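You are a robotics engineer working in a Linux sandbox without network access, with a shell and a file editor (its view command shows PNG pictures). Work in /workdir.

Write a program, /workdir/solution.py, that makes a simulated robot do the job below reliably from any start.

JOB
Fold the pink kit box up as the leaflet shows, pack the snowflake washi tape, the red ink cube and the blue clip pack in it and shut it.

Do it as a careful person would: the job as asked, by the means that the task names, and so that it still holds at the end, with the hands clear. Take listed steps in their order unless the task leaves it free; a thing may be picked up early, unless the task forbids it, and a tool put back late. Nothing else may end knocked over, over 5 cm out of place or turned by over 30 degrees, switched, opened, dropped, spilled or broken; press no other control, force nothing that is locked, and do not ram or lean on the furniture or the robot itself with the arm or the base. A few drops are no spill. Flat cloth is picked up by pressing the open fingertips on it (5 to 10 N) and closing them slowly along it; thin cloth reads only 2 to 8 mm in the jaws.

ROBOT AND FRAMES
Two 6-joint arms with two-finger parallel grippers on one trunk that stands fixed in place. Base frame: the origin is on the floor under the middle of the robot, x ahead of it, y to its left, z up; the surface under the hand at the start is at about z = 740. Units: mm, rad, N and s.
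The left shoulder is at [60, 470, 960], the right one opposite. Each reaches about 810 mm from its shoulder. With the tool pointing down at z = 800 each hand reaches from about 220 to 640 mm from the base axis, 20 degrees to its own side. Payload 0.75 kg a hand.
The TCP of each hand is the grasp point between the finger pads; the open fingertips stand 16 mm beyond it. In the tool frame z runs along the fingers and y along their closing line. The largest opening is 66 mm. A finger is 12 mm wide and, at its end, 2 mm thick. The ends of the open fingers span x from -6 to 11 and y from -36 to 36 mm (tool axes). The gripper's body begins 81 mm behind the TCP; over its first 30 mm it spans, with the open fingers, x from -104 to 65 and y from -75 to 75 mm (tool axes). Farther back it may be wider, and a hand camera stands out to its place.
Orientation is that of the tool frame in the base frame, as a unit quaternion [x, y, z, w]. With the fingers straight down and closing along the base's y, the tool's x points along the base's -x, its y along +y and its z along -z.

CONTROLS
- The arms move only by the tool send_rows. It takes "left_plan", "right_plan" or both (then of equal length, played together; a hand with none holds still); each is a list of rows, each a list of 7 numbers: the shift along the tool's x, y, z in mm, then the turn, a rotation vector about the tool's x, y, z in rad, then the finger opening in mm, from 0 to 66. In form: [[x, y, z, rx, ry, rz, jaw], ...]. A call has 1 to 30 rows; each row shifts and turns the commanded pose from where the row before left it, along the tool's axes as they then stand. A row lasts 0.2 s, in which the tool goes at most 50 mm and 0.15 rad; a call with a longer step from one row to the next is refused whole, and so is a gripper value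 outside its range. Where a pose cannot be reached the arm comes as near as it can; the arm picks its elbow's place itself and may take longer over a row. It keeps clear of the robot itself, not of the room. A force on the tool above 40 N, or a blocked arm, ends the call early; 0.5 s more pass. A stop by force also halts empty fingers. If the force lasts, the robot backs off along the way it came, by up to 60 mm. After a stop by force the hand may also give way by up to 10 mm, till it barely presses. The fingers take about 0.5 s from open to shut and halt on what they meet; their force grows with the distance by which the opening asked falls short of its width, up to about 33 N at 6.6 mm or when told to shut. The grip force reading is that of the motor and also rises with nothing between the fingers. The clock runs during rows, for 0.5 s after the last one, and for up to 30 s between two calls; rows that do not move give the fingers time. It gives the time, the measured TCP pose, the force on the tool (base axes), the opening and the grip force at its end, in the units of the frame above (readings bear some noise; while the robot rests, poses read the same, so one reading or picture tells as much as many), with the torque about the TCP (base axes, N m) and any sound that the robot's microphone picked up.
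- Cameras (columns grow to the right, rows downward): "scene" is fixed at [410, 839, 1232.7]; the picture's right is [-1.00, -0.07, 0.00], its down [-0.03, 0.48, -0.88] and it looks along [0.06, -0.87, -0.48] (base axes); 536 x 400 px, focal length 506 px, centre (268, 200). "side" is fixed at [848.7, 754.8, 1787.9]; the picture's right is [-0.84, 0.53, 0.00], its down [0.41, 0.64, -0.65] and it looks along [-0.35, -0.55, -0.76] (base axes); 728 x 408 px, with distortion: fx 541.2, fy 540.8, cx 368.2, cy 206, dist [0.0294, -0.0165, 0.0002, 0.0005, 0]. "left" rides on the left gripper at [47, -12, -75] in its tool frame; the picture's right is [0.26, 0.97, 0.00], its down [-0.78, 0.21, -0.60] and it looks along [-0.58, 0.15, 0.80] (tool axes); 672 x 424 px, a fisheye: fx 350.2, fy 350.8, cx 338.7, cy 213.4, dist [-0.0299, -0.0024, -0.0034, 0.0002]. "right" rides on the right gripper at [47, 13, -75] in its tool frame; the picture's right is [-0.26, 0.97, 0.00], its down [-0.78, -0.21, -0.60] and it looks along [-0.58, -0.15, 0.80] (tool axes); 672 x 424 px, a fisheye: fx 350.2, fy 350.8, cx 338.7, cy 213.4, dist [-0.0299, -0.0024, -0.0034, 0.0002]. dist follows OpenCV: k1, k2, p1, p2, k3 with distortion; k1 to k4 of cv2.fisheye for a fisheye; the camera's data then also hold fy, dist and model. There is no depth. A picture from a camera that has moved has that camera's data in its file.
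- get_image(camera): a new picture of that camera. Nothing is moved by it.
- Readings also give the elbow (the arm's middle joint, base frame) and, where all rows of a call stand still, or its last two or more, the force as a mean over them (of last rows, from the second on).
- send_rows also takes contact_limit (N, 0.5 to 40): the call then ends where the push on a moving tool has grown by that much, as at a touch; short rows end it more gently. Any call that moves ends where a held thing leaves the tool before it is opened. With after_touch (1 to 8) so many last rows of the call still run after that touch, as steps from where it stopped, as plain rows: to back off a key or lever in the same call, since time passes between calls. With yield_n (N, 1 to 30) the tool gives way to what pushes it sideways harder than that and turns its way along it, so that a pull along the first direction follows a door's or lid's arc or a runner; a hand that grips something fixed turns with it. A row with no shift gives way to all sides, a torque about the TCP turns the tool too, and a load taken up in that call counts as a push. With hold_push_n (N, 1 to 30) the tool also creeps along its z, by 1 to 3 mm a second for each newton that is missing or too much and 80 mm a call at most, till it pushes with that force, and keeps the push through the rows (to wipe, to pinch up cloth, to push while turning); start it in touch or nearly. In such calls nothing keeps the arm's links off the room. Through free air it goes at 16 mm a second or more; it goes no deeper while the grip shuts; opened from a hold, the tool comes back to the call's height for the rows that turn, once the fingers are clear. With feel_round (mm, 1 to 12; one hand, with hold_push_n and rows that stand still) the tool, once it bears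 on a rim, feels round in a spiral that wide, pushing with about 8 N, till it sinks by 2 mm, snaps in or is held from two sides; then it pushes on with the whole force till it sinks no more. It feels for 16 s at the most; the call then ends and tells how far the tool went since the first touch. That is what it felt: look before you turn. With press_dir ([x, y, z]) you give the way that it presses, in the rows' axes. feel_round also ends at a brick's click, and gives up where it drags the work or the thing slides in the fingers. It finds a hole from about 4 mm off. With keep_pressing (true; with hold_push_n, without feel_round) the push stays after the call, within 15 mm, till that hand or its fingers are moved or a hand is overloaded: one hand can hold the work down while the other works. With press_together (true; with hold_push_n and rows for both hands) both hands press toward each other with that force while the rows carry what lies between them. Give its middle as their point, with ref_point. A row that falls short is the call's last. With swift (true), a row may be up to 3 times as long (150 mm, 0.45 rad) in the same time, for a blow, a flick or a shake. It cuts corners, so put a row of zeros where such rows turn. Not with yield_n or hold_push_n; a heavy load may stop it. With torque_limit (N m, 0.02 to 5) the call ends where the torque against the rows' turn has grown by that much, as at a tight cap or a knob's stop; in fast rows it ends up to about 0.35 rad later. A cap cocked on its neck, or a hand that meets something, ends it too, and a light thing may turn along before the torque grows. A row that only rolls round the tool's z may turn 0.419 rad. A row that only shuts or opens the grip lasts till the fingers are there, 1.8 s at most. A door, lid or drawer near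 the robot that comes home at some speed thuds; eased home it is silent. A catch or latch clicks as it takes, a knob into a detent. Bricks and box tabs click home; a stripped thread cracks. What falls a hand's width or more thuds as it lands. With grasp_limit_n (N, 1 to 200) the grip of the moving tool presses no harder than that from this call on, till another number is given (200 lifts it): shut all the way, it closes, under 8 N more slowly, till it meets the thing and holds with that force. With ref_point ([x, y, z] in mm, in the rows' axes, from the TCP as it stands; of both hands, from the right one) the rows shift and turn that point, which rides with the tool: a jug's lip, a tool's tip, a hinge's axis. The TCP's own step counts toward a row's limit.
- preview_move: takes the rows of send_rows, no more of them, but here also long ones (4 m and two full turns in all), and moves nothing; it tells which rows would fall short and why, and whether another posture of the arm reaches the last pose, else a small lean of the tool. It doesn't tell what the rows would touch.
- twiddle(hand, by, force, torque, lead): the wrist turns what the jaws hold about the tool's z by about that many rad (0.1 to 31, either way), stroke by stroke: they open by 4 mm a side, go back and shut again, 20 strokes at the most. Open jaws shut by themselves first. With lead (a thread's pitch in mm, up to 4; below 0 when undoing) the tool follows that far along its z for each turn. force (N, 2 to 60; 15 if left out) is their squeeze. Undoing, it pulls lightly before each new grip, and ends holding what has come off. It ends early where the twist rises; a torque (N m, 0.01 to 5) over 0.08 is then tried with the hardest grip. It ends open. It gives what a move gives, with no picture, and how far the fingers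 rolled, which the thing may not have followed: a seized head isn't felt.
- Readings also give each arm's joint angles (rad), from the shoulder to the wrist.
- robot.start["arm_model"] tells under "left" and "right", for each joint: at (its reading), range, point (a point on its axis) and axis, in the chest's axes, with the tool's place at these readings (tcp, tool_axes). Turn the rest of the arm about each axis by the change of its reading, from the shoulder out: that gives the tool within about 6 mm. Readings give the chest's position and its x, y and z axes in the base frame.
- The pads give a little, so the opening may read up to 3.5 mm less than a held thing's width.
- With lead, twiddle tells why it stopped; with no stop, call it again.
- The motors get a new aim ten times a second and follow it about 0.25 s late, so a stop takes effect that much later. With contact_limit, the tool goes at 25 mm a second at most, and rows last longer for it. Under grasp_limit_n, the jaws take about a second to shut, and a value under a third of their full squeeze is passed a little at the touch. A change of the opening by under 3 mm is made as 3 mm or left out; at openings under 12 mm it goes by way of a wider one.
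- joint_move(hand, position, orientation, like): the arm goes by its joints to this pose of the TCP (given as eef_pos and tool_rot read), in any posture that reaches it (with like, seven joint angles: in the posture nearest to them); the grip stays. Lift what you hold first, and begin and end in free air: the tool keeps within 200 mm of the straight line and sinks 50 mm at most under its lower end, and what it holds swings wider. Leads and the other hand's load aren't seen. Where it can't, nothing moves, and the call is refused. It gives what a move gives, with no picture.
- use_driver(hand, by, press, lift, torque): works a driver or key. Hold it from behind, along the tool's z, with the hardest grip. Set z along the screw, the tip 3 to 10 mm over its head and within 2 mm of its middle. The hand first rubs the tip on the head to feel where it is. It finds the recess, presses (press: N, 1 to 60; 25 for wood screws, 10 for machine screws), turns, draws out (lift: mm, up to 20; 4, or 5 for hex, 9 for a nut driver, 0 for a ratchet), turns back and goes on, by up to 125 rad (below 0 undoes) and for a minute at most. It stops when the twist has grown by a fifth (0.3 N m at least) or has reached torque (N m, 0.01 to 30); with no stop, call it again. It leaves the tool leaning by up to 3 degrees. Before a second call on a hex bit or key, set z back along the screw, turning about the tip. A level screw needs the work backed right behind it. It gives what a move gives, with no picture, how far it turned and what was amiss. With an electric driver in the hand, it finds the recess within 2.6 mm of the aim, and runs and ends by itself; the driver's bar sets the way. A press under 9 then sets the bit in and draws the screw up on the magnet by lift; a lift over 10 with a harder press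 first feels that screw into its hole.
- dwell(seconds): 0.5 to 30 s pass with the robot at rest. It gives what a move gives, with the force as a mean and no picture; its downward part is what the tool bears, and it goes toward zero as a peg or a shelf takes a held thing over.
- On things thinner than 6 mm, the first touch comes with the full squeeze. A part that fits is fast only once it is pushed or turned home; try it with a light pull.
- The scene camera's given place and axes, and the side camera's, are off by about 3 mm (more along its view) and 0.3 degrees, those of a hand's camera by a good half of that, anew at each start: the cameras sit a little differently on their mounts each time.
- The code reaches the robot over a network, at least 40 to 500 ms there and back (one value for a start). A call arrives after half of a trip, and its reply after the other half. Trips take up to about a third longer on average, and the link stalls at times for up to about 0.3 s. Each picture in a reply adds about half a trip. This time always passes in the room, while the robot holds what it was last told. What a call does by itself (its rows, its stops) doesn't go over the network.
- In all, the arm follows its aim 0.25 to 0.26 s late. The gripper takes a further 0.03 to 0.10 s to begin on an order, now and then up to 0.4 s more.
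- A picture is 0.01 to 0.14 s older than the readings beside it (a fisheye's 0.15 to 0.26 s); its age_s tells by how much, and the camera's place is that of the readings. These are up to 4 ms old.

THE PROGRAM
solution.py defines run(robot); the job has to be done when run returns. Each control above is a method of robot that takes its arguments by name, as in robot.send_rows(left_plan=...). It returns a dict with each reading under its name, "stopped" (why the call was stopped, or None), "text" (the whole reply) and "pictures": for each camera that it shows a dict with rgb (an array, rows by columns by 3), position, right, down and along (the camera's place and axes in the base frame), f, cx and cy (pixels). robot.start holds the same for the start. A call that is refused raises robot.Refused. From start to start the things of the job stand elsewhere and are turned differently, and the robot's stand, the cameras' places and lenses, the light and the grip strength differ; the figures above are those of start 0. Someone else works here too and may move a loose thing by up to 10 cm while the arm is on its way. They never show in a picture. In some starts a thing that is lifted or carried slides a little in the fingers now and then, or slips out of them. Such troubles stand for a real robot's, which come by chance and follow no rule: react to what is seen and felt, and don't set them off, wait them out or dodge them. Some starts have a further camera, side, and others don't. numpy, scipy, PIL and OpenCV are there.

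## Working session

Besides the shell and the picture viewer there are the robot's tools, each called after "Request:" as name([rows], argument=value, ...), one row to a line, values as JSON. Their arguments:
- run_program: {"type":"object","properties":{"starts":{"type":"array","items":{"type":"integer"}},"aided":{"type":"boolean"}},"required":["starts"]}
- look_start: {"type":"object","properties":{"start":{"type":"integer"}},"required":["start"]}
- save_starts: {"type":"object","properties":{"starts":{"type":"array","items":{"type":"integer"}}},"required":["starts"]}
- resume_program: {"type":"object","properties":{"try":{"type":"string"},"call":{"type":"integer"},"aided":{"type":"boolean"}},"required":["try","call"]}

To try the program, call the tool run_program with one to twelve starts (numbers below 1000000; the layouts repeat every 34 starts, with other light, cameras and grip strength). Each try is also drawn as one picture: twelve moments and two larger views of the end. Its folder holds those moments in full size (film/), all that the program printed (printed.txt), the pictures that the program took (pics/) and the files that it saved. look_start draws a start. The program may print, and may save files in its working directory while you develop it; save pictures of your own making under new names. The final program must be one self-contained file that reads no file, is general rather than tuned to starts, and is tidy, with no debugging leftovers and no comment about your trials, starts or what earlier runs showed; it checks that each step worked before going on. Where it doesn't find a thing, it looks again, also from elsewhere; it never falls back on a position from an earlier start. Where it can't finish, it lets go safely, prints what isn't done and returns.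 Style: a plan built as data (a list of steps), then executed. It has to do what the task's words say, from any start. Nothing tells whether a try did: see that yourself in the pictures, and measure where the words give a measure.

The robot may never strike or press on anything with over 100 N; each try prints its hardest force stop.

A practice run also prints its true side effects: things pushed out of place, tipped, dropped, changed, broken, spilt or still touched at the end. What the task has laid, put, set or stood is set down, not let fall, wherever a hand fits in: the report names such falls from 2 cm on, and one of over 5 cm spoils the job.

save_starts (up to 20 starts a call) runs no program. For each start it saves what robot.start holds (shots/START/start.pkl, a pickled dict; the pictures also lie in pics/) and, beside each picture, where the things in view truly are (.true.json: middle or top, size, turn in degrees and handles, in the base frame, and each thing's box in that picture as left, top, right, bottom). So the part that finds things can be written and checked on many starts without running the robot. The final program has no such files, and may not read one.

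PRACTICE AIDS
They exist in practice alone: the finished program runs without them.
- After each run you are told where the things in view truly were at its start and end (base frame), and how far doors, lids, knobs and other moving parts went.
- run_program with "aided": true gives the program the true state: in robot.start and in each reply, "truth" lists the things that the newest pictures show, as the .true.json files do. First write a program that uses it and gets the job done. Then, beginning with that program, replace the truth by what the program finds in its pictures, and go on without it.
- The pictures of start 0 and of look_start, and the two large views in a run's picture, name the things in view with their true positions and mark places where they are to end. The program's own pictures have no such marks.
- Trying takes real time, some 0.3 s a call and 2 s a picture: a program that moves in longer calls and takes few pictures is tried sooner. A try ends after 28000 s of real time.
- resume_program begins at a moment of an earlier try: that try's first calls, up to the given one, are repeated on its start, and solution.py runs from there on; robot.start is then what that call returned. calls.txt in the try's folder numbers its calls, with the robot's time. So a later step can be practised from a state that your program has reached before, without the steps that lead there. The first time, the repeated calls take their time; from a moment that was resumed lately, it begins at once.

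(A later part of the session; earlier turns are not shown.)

```bash
cd /workdir; cat src/a_kin.py src/b_box.py
```

```text
"""Folds the pink kit box as its leaflet shows, packs the three goods and shuts the lid."""

import re
from dataclasses import dataclass, field, replace
from typing import Callable

import cv2
import numpy as np
from scipy.spatial.transform import Rotation

UP = np.array([0.0, 0.0, 1.0])
TABLE = 740.0


def unit(v):
    v = np.asarray(v, float)
    return v / (np.linalg.norm(v, axis=-1, keepdims=True) + 1e-12)


def turn(v):
    return Rotation.from_rotvec(v).as_matrix()


def rotvec(R):
    return Rotation.from_matrix(R).as_rotvec()


def ry(a):
    c, s = np.cos(a), np.sin(a)
    return np.array([[c, 0, s], [0, 1, 0], [-s, 0, c]])


def rz(a):
    c, s = np.cos(a), np.sin(a)
    return np.array([[c, -s, 0], [s, c, 0], [0, 0, 1]])


def wrap(a):
    return (a + np.pi) % (2 * np.pi) - np.pi


def sin(degrees):
    return np.sin(np.radians(degrees))


def cos(degrees):
    return np.cos(np.radians(degrees))


# ---------------------------------------------------------------- The arms' geometry

HANDS = ("left", "right")
UPPER_ARM, UPPER_BEND, FOREARM, HAND = 305.8, 0.1962, 300.0, 199.8
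SHOULDER = {"left": np.array([60.0, 470.0, 960.0]), "right": np.array([60.0, -470.0, 960.0])}
MIRROR = {"left": -1.0, "right": 1.0}
JOINT_LOW = np.array([-2.9, -1.7, 0.36, -2.9, 0.2, -3.04])
JOINT_HIGH = np.array([2.9, 1.19, 3.0, 2.9, 2.14, 3.04])
TIPS = np.array([4.5, 0.0, 16.0])
WIDE = 66.0


def forward(hand, q):
    """The place of the point between the fingertips, and the tool's axes."""
    m = MIRROR[hand]
    base = rz(m * q[0])
    elbow = SHOULDER[hand] + base @ ry(q[1] + UPPER_BEND)[:, 2] * UPPER_ARM
    fore = base @ ry(q[1] + q[2])
    R = fore @ rz(m * q[3]) @ ry(q[4]) @ rz(m * q[5])
    return elbow + fore[:, 2] * FOREARM + R @ (TIPS + UP * HAND), R


def inverse(hand, p, R):
    """The joint angles for a pose of the fingertips; beyond reach the arm is left stretched."""
    m = MIRROR[hand]
    w = p - R @ (TIPS + UP * HAND) - SHOULDER[hand]
    azimuth = np.arctan2(w[1], w[0])
    c = min(1.0, (w @ w - UPPER_ARM ** 2 - FOREARM ** 2) / (2 * UPPER_ARM * FOREARM))
    bend = np.arccos(c)
    lift = np.arctan2(np.hypot(w[0], w[1]), w[2]) - np.arctan2(FOREARM * np.sin(bend), UPPER_ARM + FOREARM * c)
    M = (rz(azimuth) @ ry(lift + bend)).T @ R
    return np.array([m * azimuth, lift - UPPER_BEND, bend + UPPER_BEND, m * np.arctan2(M[1, 2], M[0, 2]),
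                     np.arccos(np.clip(M[2, 2], -1, 1)), m * np.arctan2(M[2, 1], -M[2, 0])])


def jacobian(hand, q, point):
    """For each joint's turn, the shift of a point that rides with the tool, and the tool's turn."""
    m = MIRROR[hand]
    base = rz(m * q[0])
    elbow = SHOULDER[hand] + base @ ry(q[1] + UPPER_BEND)[:, 2] * UPPER_ARM
    fore = base @ ry(q[1] + q[2])
    wrist = elbow + fore[:, 2] * FOREARM
    rolled = fore @ rz(m * q[3])
    axes = np.array([m * UP, base[:, 1], base[:, 1], m * fore[:, 2], rolled[:, 1], m * (rolled @ ry(q[4]))[:, 2]])
    pivots = np.array([SHOULDER[hand]] * 2 + [elbow] + [wrist] * 3)
    return np.vstack([np.cross(axes, point - pivots).T, axes.T])


def tool_axes(pointing, closing):
    z = unit(pointing)
    y = unit(closing - z * (z @ closing))
    return np.column_stack([np.cross(y, z), y, z])
# ---------------------------------------------------------------- The box

CARD = 3.0


def mirrored(points):
    return [(-x, y) for x, y in points]


def symmetric(half):
    return half + mirrored(half)[::-1]


def both_sides(name, parent, hinge, outward, outline):
    own = lambda side, text: text if text in ("base", "lid") else f"{side} {text}"
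    return {own("right", name): (own("right", parent), hinge, outward, outline),
            own("left", name): (own("left", parent), mirrored([hinge])[0], mirrored([outward])[0],
                                mirrored(outline)[::-1])}


# The flat blank, x to the box's right and y toward its lid: parent, a point of the crease, the way from the
# crease out over the panel, and the outline, counter-clockwise.
PANELS = {
    "base": (None, (0, 0), (0, 1), symmetric([(77, -67), (77, 67)])),
    **both_sides("side", "base", (76.5, 0), (1, 0), [(76.5, -64.4), (123.8, -64.4), (123.8, 64.4), (76.5, 64.4)]),
    **both_sides("front ear", "side", (100, -63.2), (0, -1),
                 [(79.7, -123.2), (111.6, -123.2), (122, -101), (122, -63.2), (79.7, -63.2)]),
    **both_sides("back ear", "side", (100, 63.2), (0, 1),
                 [(79.8, 63.2), (122, 63.2), (122, 97.5), (111.2, 118.1), (79.8, 118.1)]),
    "front wall": ("base", (0, -66.5), (0, -1), symmetric([(77, -114.8), (77, -66.5)])),
    "wall top": ("front wall", (0, -113.6), (0, -1), symmetric([(73.8, -121), (73.8, -113.6)])),
    "inner wall": ("wall top", (0, -120.3), (0, -1), symmetric([(71, -164.8), (73.8, -120.3)])),
    "back wall": ("base", (0, 66.5), (0, 1), symmetric([(77, 66.5), (77, 114.9)])),
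    "lid": ("back wall", (0, 113.4), (0, 1), symmetric([(73.4, 113.4), (73.4, 237.7)])),
    **both_sides("lid wing", "lid", (72, 175), (1, 0),
                 [(72, 119.7), (85, 123.4), (96, 134.5), (105, 148.5), (111.7, 162), (111.7, 215), (72, 231)]),
    "lid flap": ("lid", (0, 236.2), (0, 1), symmetric([(68, 236.2), (56, 276)])),
}
HINGES = [name for name in PANELS if name != "base"]


def lineage(name):
    return [] if name == "base" else lineage(PANELS[name][0]) + [name]


def outline_samples(spacing=4.0):
    """Points round each panel's outline: its number, place, outward normal and whether it is a cut edge."""
    rows = []
    for i, (name, (_, hinge, outward, outline)) in enumerate(PANELS.items()):
        creases = [(h, o) for n, (parent, h, o, _) in PANELS.items() if parent == name or (n == name and parent)]
        for a, b in zip(np.array(outline), np.roll(outline, -1, 0)):
            count = max(1, int(np.linalg.norm(b - a) / spacing))
            along = unit(b - a)
            for p in a + (b - a) * (np.arange(count)[:, None] + 0.5) / count:
                cut = all(abs((p - h) @ o) > 1.6 or abs(along @ o) > 0.1 for h, o in creases)
                tab = name == "inner wall" and p[1] < -164 and 22 < abs(p[0]) < 62
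                if not tab:
                    rows.append([i, *p, along[1], -along[0], cut])
    rows = np.array(rows, float)
    flat = np.zeros((len(rows), 1))
    return rows[:, 0].astype(int), np.c_[rows[:, 1:3], flat], np.c_[rows[:, 3:5], flat], rows[:, 5] > 0


EDGE_PANEL, EDGE_POINT, EDGE_NORMAL, EDGE_CUT = outline_samples()
MOVED_BY = np.array([[hinge in lineage(name) for hinge in HINGES] for name in PANELS])


def panel_frames(place, angles):
    """For each panel, the turn and shift that take the flat blank's middle plane to the base frame."""
    frames = {"base": (rz(place[2]), np.array([place[0], place[1], TABLE + CARD / 2]))}
    for name in HINGES:
        parent, hinge, outward, _ = PANELS[name]
        R, t = frames[parent]
        fold = turn(np.array([outward[1], -outward[0], 0.0]) * np.radians(angles[name]))
        h = np.array([*hinge, 0.0])
        frames[name] = (R @ fold, t + R @ (h - fold @ h))
    return frames


def card_hits(frames, eye, rays):
    """How far each ray goes till it meets each panel's face; infinite where it misses."""
    reach = np.full((len(PANELS), len(rays)), np.inf)
    for i, (name, (R, t)) in enumerate(frames.items()):
        o, d = (eye - t) @ R, rays @ R
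        far = (np.sign(o[2]) * CARD / 2 - o[2]) / np.where(abs(d[:, 2]) < 1e-9, 1e-9, d[:, 2])
        p = o[:2] + d[:, :2] * far[:, None]
        a = np.array(PANELS[name][3], float)
        e = np.roll(a, -1, 0) - a
        inside = (e[:, 0] * (p[:, 1:] - a[:, 1]) - e[:, 1] * (p[:, :1] - a[:, 0]) >= 0).all(1)
        reach[i] = np.where(inside & (far > 0), far, np.inf)
    return reach


def visible_edges(frames, eye):
    """The outline points that should show as an edge of pink: their numbers, places and outward normals."""
    R = np.array([f[0] for f in frames.values()])[EDGE_PANEL]
    t = np.array([f[1] for f in frames.values()])[EDGE_PANEL]
    p = np.einsum("nij,nj->ni", R, EDGE_POINT) + t
    out = np.einsum("nij,nj->ni", R, EDGE_NORMAL)
    view = unit(eye - p)
    facing = (R[:, :, 2] * view).sum(1)
    p += R[:, :, 2] * np.sign(facing)[:, None] * CARD / 2
    distance = np.linalg.norm(p - eye, axis=1)
    rim = EDGE_CUT & ((out * view).sum(1) > 0.5)
    across = out - R[:, :, 2] * (np.sign(facing) * rim)[:, None]
    across = unit(across - view * (across * view).sum(1)[:, None])
    seen, within, beyond = (card_hits(frames, eye, unit(p + shift - eye)).min(0) for shift in (-0.5 * out, -2 * across, 3.5 * across))
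    keep = (seen > distance - 2.5) & np.where(rim, np.isfinite(within) & (beyond > distance + 4), (abs(facing) > 0.12) & np.isinf(beyond))
    return np.flatnonzero(keep), p[keep], np.cross(R[:, :, 2], out)[keep], across[keep]


# ---------------------------------------------------------------- The goods and their board

@dataclass
class Thing:
    """An upright block or roll, known by its pixels' log ratios of red and of blue to green."""
    size: tuple
    tint: Callable
    round: bool = False

    def outline(self, place, z):
        angles = np.arange(0, 360, 20)
        corners = np.c_[cos(angles), sin(angles)] if self.round else np.array([(1, 1), (-1, 1), (-1, -1), (1, -1)])
        return np.insert(corners * self.size[:2] / 2, 2, 0, 1) @ rz(place[2]).T + [*place[:2], z]

    def margin(self, place, points):
        """How far points lie within the outline; below 0 outside it."""
        local = (np.asarray(points)[..., :2] - place[:2]) @ rz(place[2])[:2, :2]
        return (np.array(self.size[:2]) / 2 - abs(local)).min(-1)


BOARD = "board"
THINGS = {BOARD: Thing((120, 240, 8), lambda red, blue: (blue < -0.09) & (red > -0.06) & (red < 0.35) & (red - blue > 0.12)),
          "washi tape": Thing((42, 42, 19), lambda red, blue: (red < -0.14) & (red + blue < -0.3), round=True),
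          "ink cube": Thing((34, 34, 19), lambda red, blue: red > 0.68),
          "clip pack": Thing((30, 50, 19), lambda red, blue: (blue - red > 0.27) & (blue > 0.14) & (red < 0.0))}
# Where the goods go in the box, and the direction in which the fingers close on them there.
SLOTS = {"washi tape": (-34, 2, 90), "clip pack": (26, -13, 90), "ink cube": (24, 29, 0)}
GOODS = list(SLOTS)
```

```bash
cd /workdir; cat src/c_see.py
```

```text
# ---------------------------------------------------------------- Pictures

class View:
    """One picture with its camera, whose place and axes can be corrected."""

    def __init__(self, camera, picture):
        self.camera, self.data = camera, picture
        self.rgb = np.asarray(picture["rgb"], np.uint8)
        axes = np.column_stack([picture[k] for k in ("right", "down", "along")])
        self.given = np.array(picture["position"], float), Rotation.from_matrix(axes).as_matrix()
        self.eye, self.axes = self.given
        self.focal = np.array([picture["f"], picture.get("fy", picture["f"])], float)
        self.centre = np.array([picture["cx"], picture["cy"]], float)
        self.smooth = cv2.GaussianBlur(self.rgb.astype(np.float32), (0, 0), 0.7)
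        r, g, b = self.smooth.transpose(2, 0, 1)
        hue = (r + 0.7 * b - 1.7 * g) / (r + 25)
        neutral = np.median(np.r_[hue[(hue < 0.1) & (g > 110)], 0.0])
        washed_out = np.interp(np.minimum(r, b), (244, 253), (1, 0.15))
        self.hue = (hue - np.clip(neutral + 0.1, 0.06, 0.17) * washed_out).astype(np.float32)
        self.pink, self.bright = self.hue * (r + 25), np.maximum(r, g)
        dark = (self.bright < 75) & (self.hue < 0.12) | (self.bright < 45)
        dark = cv2.morphologyEx(dark.astype(np.uint8), cv2.MORPH_OPEN, np.ones((7, 7), np.uint8))
        self.hidden = cv2.dilate(dark, np.ones((7, 7), np.uint8)).astype(np.float32)
        self.card = ((self.hue > 0) & (g > 0.4 * r) & (r > 0.9 * b)).astype(np.float32)
        grey = (self.hue < 0) & (g > 110) & (self.smooth.max(2) < 250)
        ratios = np.log((r + 8) / (g + 8)), np.log((b + 8) / (g + 8))
        self.ratios = [ratio - np.float32(np.clip(np.percentile(np.r_[ratio[grey], 0], share), -0.12, 0.06))
                       for ratio, share in zip(ratios, (40, 60))]

    def project(self, points):
        c = (np.asarray(points, float) - self.eye) @ self.axes
        k = self.data.get("dist")
        if self.data.get("model") == "fisheye":
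            r = np.hypot(c[..., 0], c[..., 1]) + 1e-9
            a = np.arctan2(r, c[..., 2])
            bent = a * np.polyval([*k[::-1], 1], np.minimum(a * a, 1.7))
            return c[..., :2] * (bent / r)[..., None] * self.focal + self.centre
        xy = c[..., :2] / np.maximum(c[..., 2:], 1.0)
        if k is not None:
            x, y = np.clip(xy[..., 0], -1, 1), np.clip(xy[..., 1], -1, 1)
            r2 = x * x + y * y
            xy = xy * np.polyval([k[4], k[1], k[0], 1], r2)[..., None] + np.stack(
                [2 * k[2] * x * y + k[3] * (r2 + 2 * x * x), k[2] * (r2 + 2 * y * y) + 2 * k[3] * x * y], -1)
        return xy * self.focal + self.centre

    def sample(self, layer, pixels, outside=0.0):
        pixels = np.clip(pixels, -1e4, 1e4).astype(np.float32)
        return cv2.remap(layer, pixels[..., 0], pixels[..., 1], cv2.INTER_LINEAR, borderValue=outside)

    def hide(self, points):
        """Leaves out the part of the picture that some points enclose."""
        cv2.fillPoly(self.hidden, [cv2.convexHull(np.clip(self.project(points), -4000, 4000).astype(np.int32))], 1.0)

    def cross_lines(self, points, along, across, span):
        """Lines of pixels across edges, and how far each edge moves on its line as its point moves."""
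        uv = self.project(points)
        tangent = unit(self.project(points + along) - uv)
        normal = np.c_[tangent[:, 1], -tangent[:, 0]]
        normal *= np.sign((normal * (self.project(points + across) - uv)).sum(1))[:, None]
        gradient = np.stack([((self.project(points + 0.1 * e) - uv) * normal).sum(1) * 10 for e in np.eye(3)], 1)
        return uv[:, None] + normal[:, None] * np.arange(-span - 2, span + 3)[:, None], gradient

    def card_edges(self, frames, span):
        """Finds the card's edges near where they are expected: the outline points' numbers and places, the
        misses in pixels, their gradients, and how many points were in plain view."""
        index, points, along, across = visible_edges(frames, self.eye)
        if not len(index):
            return index, points, np.zeros(0), points, 0
        lines, gradient = self.cross_lines(points, along, across, span)
        pink, clear = self.sample(self.pink, lines), self.sample(self.hidden, lines, 1.0) == 0
        usable = clear[:, 2:-2] & (self.sample(self.hue, lines)[:, :-4] > 0)
        miss, strength = steepest_drop(pink, usable / (np.maximum(pink[:, 1:-3], 0) + 25))
        found = strength > 0.17
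        return index[found], points[found], miss[found], gradient[found], int(clear[:, span + 2].sum())

    def silhouette(self, frames):
        mask = np.zeros(self.card.shape, np.uint8)
        for i, (R, t) in enumerate(frames.values()):
            outline = self.project(EDGE_POINT[EDGE_PANEL == i] @ R.T + t)
            cv2.fillPoly(mask, [np.clip(outline, -4000, 4000).round().astype(np.int32)], 1)
        return mask

    def agreement(self, frames):
        """Pink pixels that the box would cover, less the others that it would cover."""
        return float((self.silhouette(frames) * (1 - self.hidden) * (2 * self.card - 1)).sum())


def steepest_drop(profiles, weight):
    """Where each profile drops most, preferring its middle: pixels from the middle, and the weighted drop."""
    drop = profiles[:, :-2] - profiles[:, 2:]
    span = drop.shape[1] // 2 - 1
    steps = np.arange(-span, span + 1)
    score = drop[:, 1:-1] * weight * np.exp(-0.5 * (steps / span) ** 2)
    rows, best = np.arange(len(score)), score.argmax(1)
    a, b, c = (drop[rows, best + i] for i in range(3))
    return steps[best] + np.clip(0.5 * (a - c) / np.minimum(a - 2 * b + c, -1e-6), -1, 1), score[rows, best]


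def ground_map(view, grid):
    """For each cell of a grid on the table, the pixels that it covers: counted for it if pink, else against it."""
    pixels = view.project(grid)
    down, across = np.gradient(pixels, axis=(0, 1))
    area = abs(down[..., 0] * across[..., 1] - down[..., 1] * across[..., 0])
    seen = (1 - view.sample(view.hidden, pixels, 1.0)) * (2 * view.sample(view.card, pixels) - 1)
    return (seen * area / np.median(area)).astype(np.float32)


def search_box(views, states, near, reach, yaws):
    """The place within reach of a point, and the one of some states of folding, that best cover the pink in the views."""
    step, half = 4, 100
    x, y = np.meshgrid(np.arange(60, 860, step), np.arange(-560, 760, step), indexing="ij")
    grid = np.stack([x, y, np.full(x.shape, TABLE + CARD)], -1)
    unlikely = np.maximum(np.hypot(x - near[0], y - near[1]) - reach, 0) + np.maximum(abs(x - 405) - 185, 0)
    maps = [np.pad(ground_map(view, grid), half) for view in views]

    def match(centre, yaw, number):
        frames, score = panel_frames((*centre, yaw), states[number]), -40 * unlikely
        for view, seen in zip(views, maps):
            shadow = np.zeros((2 * half + 1,) * 2, np.float32)
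            for name, (R, t) in frames.items():
                rays = np.insert(np.array(PANELS[name][3], float), 2, 0, 1) @ R.T + t - view.eye
                cast = view.eye + rays * ((TABLE + CARD - view.eye[2]) / np.minimum(rays[:, 2:], -20))
                cv2.fillPoly(shadow, [((cast[:, :2] - centre) / step + half).round()[:, ::-1].astype(np.int32)], 1)
            score = score + cv2.matchTemplate(seen, shadow, cv2.TM_CCORR)
        i, j = np.unravel_index(score.argmax(), score.shape)
        return score[i, j], (*grid[i, j, :2], wrap(yaw)), number

    place = near
    for _ in range(2):
        _, place, number = max(match(place[:2], yaw, number) for number in range(len(states)) for yaw in yaws)
    return place, number


def match_thing(view, thing, floor, near, span, step):
    """The place within a span where a thing's outline best meets its colour and edges of colour in a view,
    and how well it does."""
    top, half = floor + thing.size[2], int((np.hypot(*thing.size[:2]) / 2 + 3 * thing.size[2]) / step)
    ticks = np.arange(-half - span // step, half + span // step + 1) * step
    grid = np.stack([*np.meshgrid(near[0] + ticks, near[1] + ticks, indexing="ij"), np.full((len(ticks),) * 2, top)], -1)
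    pixels = view.project(grid)
    on_table = (grid[..., 0] > 190) & (grid[..., 0] < 640) & (grid[..., 1] > -520)
    tint = view.sample(thing.tint(*view.ratios).astype(np.float32), pixels) * on_table
    colour = cv2.GaussianBlur(view.sample(np.dstack([*view.ratios, 0.2 * np.log(view.bright + 8)]), pixels), (0, 0), 1.0)
    in_view = cv2.erode(view.sample(np.ones_like(view.bright), pixels), np.ones((7, 7), np.uint8))
    edges = (np.minimum(np.linalg.norm(np.gradient(colour, axis=(0, 1)), axis=(0, 3)) / 0.12, 1) * in_view).astype(np.float32)
    fits = []
    for yaw in [0.0] if thing.round else np.arange(0, np.pi, 2 * step / max(thing.size)):
        rays = np.vstack([thing.outline((*near[:2], yaw), z) for z in (floor, top)]) - view.eye
        cast = view.eye + rays * ((top - view.eye[2]) / np.minimum(rays[:, 2:], -20))
        hull = cv2.convexHull((((cast[:, :2] - near[:2]) / step + half) * 16).round()[:, ::-1].astype(np.int32))
        face, rim, ring = np.zeros((3, 2 * half + 1, 2 * half + 1), np.uint8)
        cv2.fillPoly(face, [hull], 255, cv2.LINE_AA, 4)
        cv2.polylines(rim, [hull], True, 255, 1, cv2.LINE_AA, 4)
        cv2.polylines(ring, [hull], True, 255, max(5, min(thing.size[:2]) // 3 // step), cv2.LINE_AA, 4)
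        within, edged, around = (cv2.matchTemplate(layer, (mask / mask.sum()).astype(np.float32), cv2.TM_CCORR)
                                 for layer, mask in ((tint, face), (edges, rim), (tint, ring * (face == 0))))
        score = np.sqrt(np.maximum(within - around, 0)) * (0.2 + edged)
        i, j = np.unravel_index(score.argmax(), score.shape)
        fits.append((score[i, j], (*grid[i + half, j + half, :2], yaw)))
    score, place = max(fits)
    return np.array(place), score


# ---------------------------------------------------------------- What is known of the box and the arms

OFFSETS = {"left": slice(0, 6), "right": slice(12, 18)}
MOUNT = {"left": slice(6, 12), "right": slice(18, 24)}
PLACE, FOLDS, JITTER = slice(24, 27), slice(27, 41), slice(41, 47)
ARM_DOUBT = np.r_[np.radians([2.5, 1, 1, 4, 1.5, 4]), [2.0] * 3, np.radians([0.2] * 3)]
FINGER_EDGES = [((0.5, 16.0), (8.0, 16.0), (0, 1)), ((-1.1, 14.5), (-4.5, -4.0), (-1, 0))]


class Belief:
    """A Kalman filter over the joints' offsets, the hand cameras' mounts, the box's place and its folds."""

    def __init__(self, mounts):
        self.mounts = mounts
        self.x = np.zeros(FOLDS.stop)
        self.x[PLACE] = 400, 180, 0
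        self.P = np.diag(np.r_[ARM_DOUBT, ARM_DOUBT, 10, 10, 0.1, [0.3] * len(HINGES)] ** 2)

    @property
    def place(self):
        return self.x[PLACE].copy()

    @property
    def angles(self):
        return dict(zip(HINGES, self.x[FOLDS]))

    def frames(self, x=None):
        x = self.x if x is None else x
        return panel_frames(x[PLACE], dict(zip(HINGES, x[FOLDS])))

    def reset(self, i, value, doubt):
        self.x[i] = value
        self.P[i, :] = self.P[:, i] = 0
        self.P[i, i] = doubt ** 2

    def expect_place(self, place, doubt):
        for i, (value, sd) in enumerate(zip(place, (doubt, doubt, doubt / 120))):
            self.reset(PLACE.start + i, value, sd)

    def loosen_place(self, doubt):
        self.P[PLACE, PLACE] += np.diag([doubt, doubt, doubt / 120]) ** 2

    def expect_fold(self, name, angle, doubt):
        self.reset(FOLDS.start + HINGES.index(name), angle, doubt)

    def expect_folds(self, angles, doubt):
        for name, angle in angles.items():
            self.expect_fold(name, angle, doubt)

    def aim(self, view, x=None):
        """Corrects the view's camera, and gives its shift and turn for each element of the state."""
        x = np.r_[self.x, np.zeros(6)] if x is None else x
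        twist = np.zeros((6, len(x)))
        twist[:, JITTER] = np.eye(6)
        eye, axes = view.given
        if view.camera in HANDS:
            hand = view.camera
            shift, held = self.mounts[hand]
            R = axes @ held.T
            q = inverse(hand, eye - R @ shift, R) + x[OFFSETS[hand]]
            p, R = forward(hand, q)
            eye, axes = p + R @ (shift + x[MOUNT[hand]][:3]), R @ turn(x[MOUNT[hand]][3:]) @ held
            twist[:, OFFSETS[hand]] = jacobian(hand, q, eye)
            twist[:, MOUNT[hand]] = np.kron(np.eye(2), R)
        view.eye, view.axes = eye + x[JITTER][:3], turn(x[JITTER][3:]) @ axes
        return twist

    def measure_mount(self, view, opening):
        """Corrects a hand camera's mount by where its picture shows the fingers."""
        hand = view.camera
        ends = [(np.array([a[0], s * opening / 2, a[1]]), np.array([b[0], s * opening / 2, b[1]]), [n[0], 0, n[1]])
                for a, b, n in FINGER_EDGES for s in (-1, 1)]
        points = np.concatenate([np.linspace(a, b, 8) for a, b, _ in ends]) - TIPS
        along = np.repeat([unit(b - a) for a, b, _ in ends], 8, 0)
        across = np.repeat([n for _, _, n in ends], 8, 0)
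        shift, view.axes = self.mounts[hand]
        prior, error = np.eye(3) / 4, np.zeros(3)
        for span in (22, 14, 8, 4, 4):
            view.eye = shift + error
            lines, gradient = view.cross_lines(points, along, across, span)
            bright = view.sample(view.bright, lines)
            miss, strength = steepest_drop(-bright, bright[:, :-4] < 100)
            weight = (strength > 12) / (1 + (4 * miss / span) ** 2) / 8
            information = gradient.T @ (gradient * weight[:, None]) + prior
            error += np.linalg.solve(information, -gradient.T @ (weight * miss) - prior @ error)
        seen = ((strength > 12) & (abs(miss) < 1.5)).reshape(4, 8).mean(1).min() > 0.6
        if seen:
            for i in range(3):
                self.reset(MOUNT[hand].start + i, error[i], 0.5)
        return seen

    def fit(self, view, start, spans):
        """Fits the state to the card's edges in a view: the state, its information, and how many of the
        points in plain view lie on an edge, of how many."""
        jitter = (0.8, 0.15) if view.camera in HANDS else (4.0, 0.35)
        prior = np.zeros((JITTER.stop,) * 2)
        prior[:FOLDS.stop, :FOLDS.stop] = np.linalg.inv(self.P)
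        prior[JITTER, JITTER] = np.diag(np.repeat([jitter[0], np.radians(jitter[1])], 3) ** -2.0)
        mean, x = np.r_[self.x, np.zeros(6)], np.r_[start, np.zeros(6)]
        for span in spans:
            twist, frames = self.aim(view, x), self.frames(x)
            index, points, miss, gradient, clear = view.card_edges(frames, span)
            J = -np.c_[gradient, np.cross(points - view.eye, gradient)] @ twist
            J[:, PLACE] = np.c_[gradient[:, :2], np.cross(points - frames["base"][1], gradient)[:, 2]]
            for k, name in enumerate(HINGES):
                (R, t), (_, hinge, outward, _) = frames[name], PANELS[name]
                motion = np.cross(R @ [outward[1], -outward[0], 0], points - R @ [*hinge, 0] - t)
                J[:, FOLDS.start + k] = np.radians((motion * gradient).sum(1)) * MOVED_BY[EDGE_PANEL[index], k]
            scale, change = np.maximum(max(0.8, span / 4), 0.5 * np.linalg.norm(gradient, axis=1)), np.zeros(len(x))
            for _ in range(4):
                weight = 0.15 / (scale ** 2 + (miss - J @ change) ** 2)
                information = prior + J.T @ (J * weight[:, None])
                change = np.linalg.solve(information, J.T @ (weight * miss) + prior @ (mean - x))
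            x = x + change
        self.surprise = (x - mean) @ prior @ (x - mean)
        return x, information, int((abs(miss) < np.maximum(1.5, np.linalg.norm(gradient, axis=1))).sum()), clear

    def try_guess(self, view, guess):
        """Fits a view from a guess at some folds without taking it in: a score, and what the fit gives."""
        before = self.x.copy(), self.P.copy()
        self.expect_folds(guess, 12)
        x, information, good, clear = self.fit(view, self.x, (48, 40, 32, 24, 18, 12, 8, 5, 4, 4))
        self.x, self.P = before
        self.aim(view, x)
        return view.agreement(self.frames(x)) + 60 * (2 * good - clear), x, information, good, clear

    def update(self, view, guesses=({},)):
        """Takes in a view, starting from the best of some guesses at folds; tells whether the box fitted."""
        if view.camera in HANDS:
            drift = np.arange(len(self.x))[OFFSETS[view.camera]]
            self.P[drift, drift] += np.radians([0.06, 0.04, 0.04, 0.1, 0.1, 0.1]) ** 2
        _, x, information, good, clear = max((self.try_guess(view, guess) for guess in guesses), key=lambda fit: fit[0])
        self.quality = good, clear
        if good < max(25, 0.6 * clear):
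            self.aim(view)
            return False
        self.x, self.P = x[:FOLDS.stop], np.linalg.inv(information)[:FOLDS.stop, :FOLDS.stop]
        self.aim(view, x)
        return True
```

```bash
cd /workdir; cat src/d_move.py src/e_room.py
```

```text
# ---------------------------------------------------------------- Moving the arms

ROW_TIME = 0.2
STIFFNESS = np.array([75.0, 270, 260, 52, 120, 24])
# How far each joint rests behind its command: by its load, by friction, by friction that grows with the load, and else.
LAG = np.array([[0, 48, 36, 50, 50, 0], [4.5, 2.5, 3, 2, 2.5, 4.5], [0, 22, 17, 15, 15, 0], [0] * 6]).T / 1000
LAG_DOUBT = np.array([[0, 15, 20, 60, 60, 0], [2, 2, 2, 1.5, 1.5, 2], [0, 8, 8, 0, 0, 0], [2] * 6]).T / 1000


class Trouble(Exception):
    """A step did not go as planned."""


@dataclass
class Way:
    """A pose of the point between the fingertips, the opening asked, and a push that the hand makes at a point."""
    p: np.ndarray
    R: np.ndarray
    jaw: float = WIDE
    push: np.ndarray = field(default_factory=lambda: np.zeros(3))
    lever: np.ndarray = field(default_factory=lambda: np.zeros(3))

    def moved(self, shift, **changes):
        return replace(self, **{"p": self.p + shift, "push": np.zeros(3), **changes})

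    def toward(self, other, share):
        mix = lambda a, b: a + (b - a) * share
        return Way(mix(self.p, other.p), self.R @ turn(rotvec(self.R.T @ other.R) * share), mix(self.jaw, other.jaw),
                   mix(self.push, other.push), mix(self.lever, other.lever))


def strain(hand, ways):
    """How far a run of poses goes beyond the joints' comfortable ranges (below 0 if it stays within them)."""
    q = np.array([inverse(hand, way.p, way.R) for way in ways])
    jumps = abs(np.diff(q, axis=0)).max(initial=0) - 2.5
    return max((JOINT_LOW - q).max(), (q - JOINT_HIGH).max(), jumps)


def swing(hand, start, end, ease):
    """Ways one row apart along a straight line of the joints, if asked easing off at its end."""
    a, b = inverse(hand, start.p, start.R), inverse(hand, end.p, end.R)
    poses = [forward(hand, q) for q in np.linspace(a, b, 13)]
    n = int(np.ceil(12 * max(max(np.linalg.norm(p1 - p0) / 40, np.linalg.norm(rotvec(R0.T @ R1)) / 0.135)
                             for (p0, R0), (p1, R1) in zip(poses, poses[1:])) - 0.01))
    shares = np.r_[np.arange(1, n), n - 0.4, n - 0.1, n] / n if ease and n else np.arange(1, n + 1) / n
    return [Way(*forward(hand, a + (b - a) * share), end.jaw) for share in shares] or [end] * ease


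class Arm:
    """Turns poses into rows, allowing for the joints' offsets, sag, friction and give."""

    def __init__(self, hand, belief, reply):
        self.hand, self.belief = hand, belief
        self.lag = LAG.copy()
        self.lag_doubt = np.array([np.diag(d ** 2) for d in LAG_DOUBT])
        self.sense = np.zeros(6)
        self.read(reply)
        self.aim = Way(*self.pose)
        self.lose_command(keep_aim=False)

    def read(self, reply):
        self.q = np.delete(reply[f"{self.hand}_joint angles"], 2)
        self.force = np.array(reply[f"{self.hand}_wrist_force"])
        self.opening = reply[f"{self.hand}_opening"]

    def lose_command(self, keep_aim):
        """After a stop the command is where the tool then was; unless it leans on something it has sagged since."""
        sag = 0.5 * (self.aim.push[2] > -10)
        if not keep_aim:
            self.q_aim, self.aim = self.q.copy(), Way(*self.pose, float(np.clip(self.opening, 0, WIDE)))
        self.assume_command(self.q + sag * self.lag[:, 0] * self.lag_terms()[:, 0], "guessed")

    def assume_command(self, q, how):
        """Takes note of the commanded pose, and of how it is known: guessed, reckoned or exact."""
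        p, R = forward(self.hand, q)
        self.command, self.q_command, self.known = (p - R @ TIPS, R), q, how

    @property
    def offsets(self):
        return self.belief.x[OFFSETS[self.hand]]

    @property
    def pose(self):
        return forward(self.hand, self.q + self.offsets)

    def lag_terms(self):
        p, R = forward(self.hand, self.q_aim)
        load = jacobian(self.hand, self.q_aim, p - 166 * R[:, 2])[2] / 1000
        return np.c_[load, self.sense, self.sense * abs(load), np.ones(6)]

    def give(self, way, q):
        return jacobian(self.hand, q, way.p + way.lever)[:3].T @ way.push / 1000 / STIFFNESS

    def rows_to(self, way):
        q = inverse(self.hand, way.p, way.R)
        give = self.give(way, q)
        change = q - self.offsets - self.q_aim + 0.3 * (give - self.give(self.aim, q))
        self.sense = np.clip(self.sense + change / 0.002, -1, 1)
        self.aim, self.q_aim = way, q - self.offsets
        self.q_command = self.q_aim + (self.lag * self.lag_terms()).sum(1) + give
        p, R = forward(self.hand, self.q_command)
        (p0, R0), self.command = self.command, (p - R @ TIPS, R)
        shift, spin = self.command[0] - p0, rotvec(R0.T @ R)
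        n = int(max(np.linalg.norm(shift) / 48, np.linalg.norm(spin) / 0.147)) + 1
        jaw = float(np.clip(way.jaw, 0, WIDE))
        return [[*((R0 @ turn(spin * i / n)).T @ shift / n).tolist(), *(spin / n).tolist(), jaw] for i in range(n)]

    def landing(self, way):
        """Ways that bring the hand onto a surface with every joint moving the way that it will have to push."""
        q = inverse(self.hand, way.p, way.R)
        give = self.give(way, q)
        back = give * 4 / np.linalg.norm(jacobian(self.hand, q, way.p)[:3] @ give)
        return [Way(*forward(self.hand, q - back * k), way.jaw) for k in (1, 0.5, 0)] + [way]

    def line(self, ways, speed):
        """Ways one row apart along straight lines through the given ones."""
        steps, last = [], self.aim
        for way in ways:
            n = 1 + int(max(np.linalg.norm(way.p - last.p) / (speed * ROW_TIME),
                            np.linalg.norm(rotvec(last.R.T @ way.R)) / min(0.13, speed * ROW_TIME / 110),
                            np.linalg.norm(way.push - last.push) / 4.5, abs(way.jaw - last.jaw) / 23))
            steps += [last.toward(way, (i + 1) / n) for i in range(n)]
            last = way
        return steps

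    def learn(self):
        """Learns from how far the joints have come to rest off their command in free air."""
        expected = self.q + (self.lag * self.lag_terms()).sum(1)
        (p0, R0), (p1, R1), misses = forward(self.hand, expected), forward(self.hand, self.q_command), self.q_command - expected
        if self.known == "guessed" or np.linalg.norm(p1 - p0) > 15 or np.linalg.norm(rotvec(R0.T @ R1)) > 0.05:
            print('   re-anchor', self.known, misses * 1000, p1 - p0)
            return self.assume_command(expected, "reckoned")
        for j, (terms, miss) in enumerate(zip(self.lag_terms(), misses)):
            if abs(self.sense[j]) > 0.9 and abs(misses).max() < 0.035:
                P = self.lag_doubt[j] + np.diag([0, 0, 0, 0.001 ** 2])
                gain = P @ terms / (terms @ P @ terms + 0.002 ** 2 + (miss / 4) ** 2)
                self.lag[j] += gain * miss
                self.lag_doubt[j] = P - np.outer(gain, terms @ P)


class Body:
    """The robot: both arms, and what their cameras have shown."""

    def __init__(self, robot):
        self.robot, start = robot, robot.start
        mounts = {}
        for hand in HANDS:
            eye, axes = View(hand, start["pictures"][hand]).given
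            R = Rotation.from_quat(start[f"{hand}_tool_rot"]).as_matrix()
            mounts[hand] = R.T @ (eye - start[f"{hand}_eef_pos"]) - TIPS, R.T @ axes
        self.belief = Belief(mounts)
        self.arms = {hand: Arm(hand, self.belief, start) for hand in HANDS}
        self.fixed_cameras = [camera for camera in start["pictures"] if camera not in HANDS]
        self.mount_known = {hand: self.belief.measure_mount(View(hand, start["pictures"][hand]), arm.opening)
                            for hand, arm in self.arms.items()}
        self.taken_from = None

    def take(self, reply):
        for arm in self.arms.values():
            arm.read(reply)

    def play(self, steps, free=False, **options):
        """Sends one or both hands through ways that are one row apart; a hand with none keeps its aim. Card that
        leaves the fingers does not end the move, but a good that does so does."""
        count, rows = max(map(len, steps.values())), []
        ways = {hand: (steps.get(hand, []) + [steps.get(hand, [arm.aim])[-1]] * count)[:count] for hand, arm in self.arms.items()}
        for i in range(count):
            parts = {hand: arm.rows_to(ways[hand][i]) for hand, arm in self.arms.items()}
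            for k in range(max(map(len, parts.values()))):
                rows.append((i, {hand: part[k] if k < len(part) else [0.0] * 6 + part[-1][6:] for hand, part in parts.items()}))
        for first in range(0, len(rows), 30):
            call = rows[first:first + 30]
            reply = self.robot.send_rows(**{f"{hand}_plan": [row[hand] for _, row in call] for hand in HANDS}, **options)
            self.take(reply)
            if reply["stopped"]:
                slip = re.search(r"row (\d+).*held thing left", reply["stopped"])
                go_on = bool(slip) and self.taken_from is None
                for arm in self.arms.values():
                    arm.lose_command(keep_aim=go_on)
                if slip:
                    self.taken_from = None
                if not go_on:
                    raise Trouble(f"the move was stopped: {reply['stopped']}")
                done = call[min(int(slip[1]), len(call)) - 1][0]
                return self.play({hand: rest[min(done + 1, count - 1):] for hand, rest in ways.items()}, **options)
            for hand in re.findall(r"(left|right) hand out of reach", reply["text"]):
                self.arms[hand].known = "guessed"
        for hand in steps if free else ():
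            self.arms[hand].learn()

    def move(self, hand, *ways, speed=120, **options):
        self.play({hand: self.arms[hand].line(ways, speed)}, **options)

    def jump(self, hand, way):
        """Goes by the robot's own joint move, which also makes the commanded pose known."""
        arm = self.arms[hand]
        q = inverse(hand, way.p, way.R) - arm.offsets
        p, R = forward(hand, q)
        self.take(self.robot.joint_move(hand=hand, position=(p - R @ TIPS).tolist(), like=np.insert(q, 2, 0).tolist(),
                                        orientation=Rotation.from_matrix(R).as_quat().tolist()))
        arm.assume_command(q, "exact")
        arm.lag[:, 3] = 0
        arm.q_aim, arm.aim, arm.sense = q, replace(way, jaw=arm.aim.jaw), np.zeros(6)

    def wait(self, seconds):
        self.take(self.robot.dwell(seconds=seconds))

    def picture(self, camera):
        view = View(camera, self.robot.get_image(camera=camera)["pictures"][camera])
        if camera in HANDS and not self.mount_known[camera] and self.arms[camera].opening > 55:
            self.mount_known[camera] = self.belief.measure_mount(view, self.arms[camera].opening)
        self.belief.aim(view)
        return view

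    def look(self, camera, guesses=({},)):
        return self.belief.update(self.picture(camera), guesses)
# ---------------------------------------------------------------- Keeping clear

DOWN = tool_axes(-UP, np.array([0.0, 1.0, 0.0]))
PARKED = {"left": Way(np.array([300.0, 400.0, 990.0]), DOWN), "right": Way(np.array([300.0, -400.0, 990.0]), DOWN)}
OTHER = {"left": "right", "right": "left"}
STAND_EDGE, STAND_TOP, TABLE_EDGE, FAR_EDGE, BOARD_LINE = 188.0, 838.0, 240.0, 570.0, -180.0

# The gripper's rail, wrist and camera brackets: from and to along x, half their width, from and to behind the tips.
HAND_BLOCKS = np.array([(-30, 18, 75, 97, 121), (-40, 32, 36, 97, 250), (-108, -30, 22, 91, 156), (20, 55, 22, 80, 105)])
BLOCK_POINTS = np.array([(x, y, -d) for low, high, half, near, far in HAND_BLOCKS
                         for x in np.linspace(low, high, 3) for y in np.linspace(-half, half, 2 + half // 15)
                         for d in np.linspace(near, far, 2 + (far - near) // 40)])
FINGER_POINTS = np.array([(x, y, -d) for d in (0, 15, 30, 48, 75) for y in (0, min(27, 1.5 + 0.51 * d))
                          for x in (max(-33, -5 - 0.54 * d), min(24, 5 + 0.37 * d))])


def hand_points(way):
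    finger = FINGER_POINTS + [0, way.jaw / 2, 0]
    return np.vstack([BLOCK_POINTS, finger, finger * [1, -1, 1]]) @ way.R.T + way.p


def hand_distance(way, points):
    """How near the gripper comes to some points; below 0 if one lies inside it."""
    x, y, z = ((points - way.p) @ way.R).T
    depth, y = -z, abs(y)
    back = y - way.jaw / 2
    parts = [[z, -back, 0.89 * (back - 1.5 - 0.51 * depth), back - 27, depth - 100,
              0.94 * (x - 5 - 0.37 * depth), 0.88 * (-x - 5 - 0.54 * depth), x - 24, -x - 33]]
    parts += [[low - x, x - high, y - half, near - depth, depth - far] for low, high, half, near, far in HAND_BLOCKS]
    return min(np.max(part, 0).min(initial=99) for part in parts)


def face_points(outline):
    """Points spread over a panel's face."""
    a = np.array(outline, float)
    grid = np.stack(np.meshgrid(*(np.arange(low + 6, high, 12) for low, high in zip(a.min(0), a.max(0)))), -1).reshape(-1, 2)
    inside = [cv2.pointPolygonTest(a.astype(np.float32), tuple(p), False) > 0 for p in grid]
    return np.insert(grid[inside], 2, 0, 1)


CARD_POINTS = {name: np.vstack([EDGE_POINT[EDGE_PANEL == i], face_points(PANELS[name][3])]) for i, name in enumerate(PANELS)}


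def card_points(frames, but=()):
    """Points of the card, leaving out some panels and all that hangs on them."""
    return np.concatenate([CARD_POINTS[name] @ R.T + t for name, (R, t) in frames.items() if not set(but) & set(lineage(name))])


def raised_card(frames, but=()):
    points = card_points(frames, but)
    return points[points[:, 2] > TABLE + 12]


def room(hand, ways, card, others=(), slack=0.0):
    """The least room, in mm to spare, that a hand has along some poses: to the joints' limits with some slack,
    the table, the robot's stand, points of card and the other hand in some poses."""
    spare = min(30.0, 100 * (slack - strain(hand, ways)))
    if spare < 0:
        return spare - 100
    theirs = np.concatenate([hand_points(way) for way in others] or [np.zeros((0, 3))])
    for way in ways:
        points = hand_points(way)
        x, z = points[:, 0], points[:, 2]
        spare = min(spare, z[:len(BLOCK_POINTS)].min() - TABLE - 12, np.maximum(x - STAND_EDGE, z - STAND_TOP).min() - 4,
                    (FAR_EDGE + 0.45 * (z - TABLE) - x).min(), 2 * hand_distance(way, card) - 6, hand_distance(way, theirs) - 12)
    return spare


def passage(hand, steps, card, others):
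    """The least room on a route; away from its ends, and between its steps too, the card gets a wider berth."""
    out = lambda way: min(np.linalg.norm(way.p - end.p) for end in (steps[0], steps[-1]))
    slack = max(0.0, strain(hand, steps[:1]) + 0.04)
    spare = room(hand, [step for step in steps if out(step) > 15] or steps[-1:], card, others, slack)
    for a, b in zip(steps, steps[1:]):
        if spare > -20 and hand_distance(a, card) < 60:
            between = [a.toward(b, share) for share in (0.25, 0.5, 0.75, 1)]
            spare = min([spare] + [hand_distance(way, card) - min(11, out(way) / 6 - 3) for way in between])
    return spare


def climb(hand, way, height):
    """Ways that bring a hand to a height: first straight up, then by the shoulder, which is never out of reach."""
    up = way.moved(UP * max(0.0, TABLE + min(height, 110) - way.p[2]))
    q = inverse(hand, up.p, up.R)
    q[1] -= max(0.0, TABLE + height - up.p[2]) / np.linalg.norm((up.p - SHOULDER[hand])[:2])
    return [up, Way(*forward(hand, q), way.jaw)]


def leaning(azimuth, lean, roll):
    """The tool pointing down, leant toward a side and turned about itself; all in degrees."""
    return turn(np.radians(lean) * np.array([-sin(azimuth), cos(azimuth), 0])) @ rz(np.radians(roll)) @ DOWN


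def attitudes(leans, step=30):
    return [(lean, leaning(azimuth, lean, roll)) for lean in leans for azimuth in range(0, 360 if lean else 1, step)
            for roll in range(0, 360, step)]


def touching(point, R, push):
    """Shut fingertips that press on a level surface."""
    return Way(point + UP * (5 * abs(R[2, 0]) + 1.5 * abs(R[2, 1])), R, 0.0, np.asarray(push, float))
```

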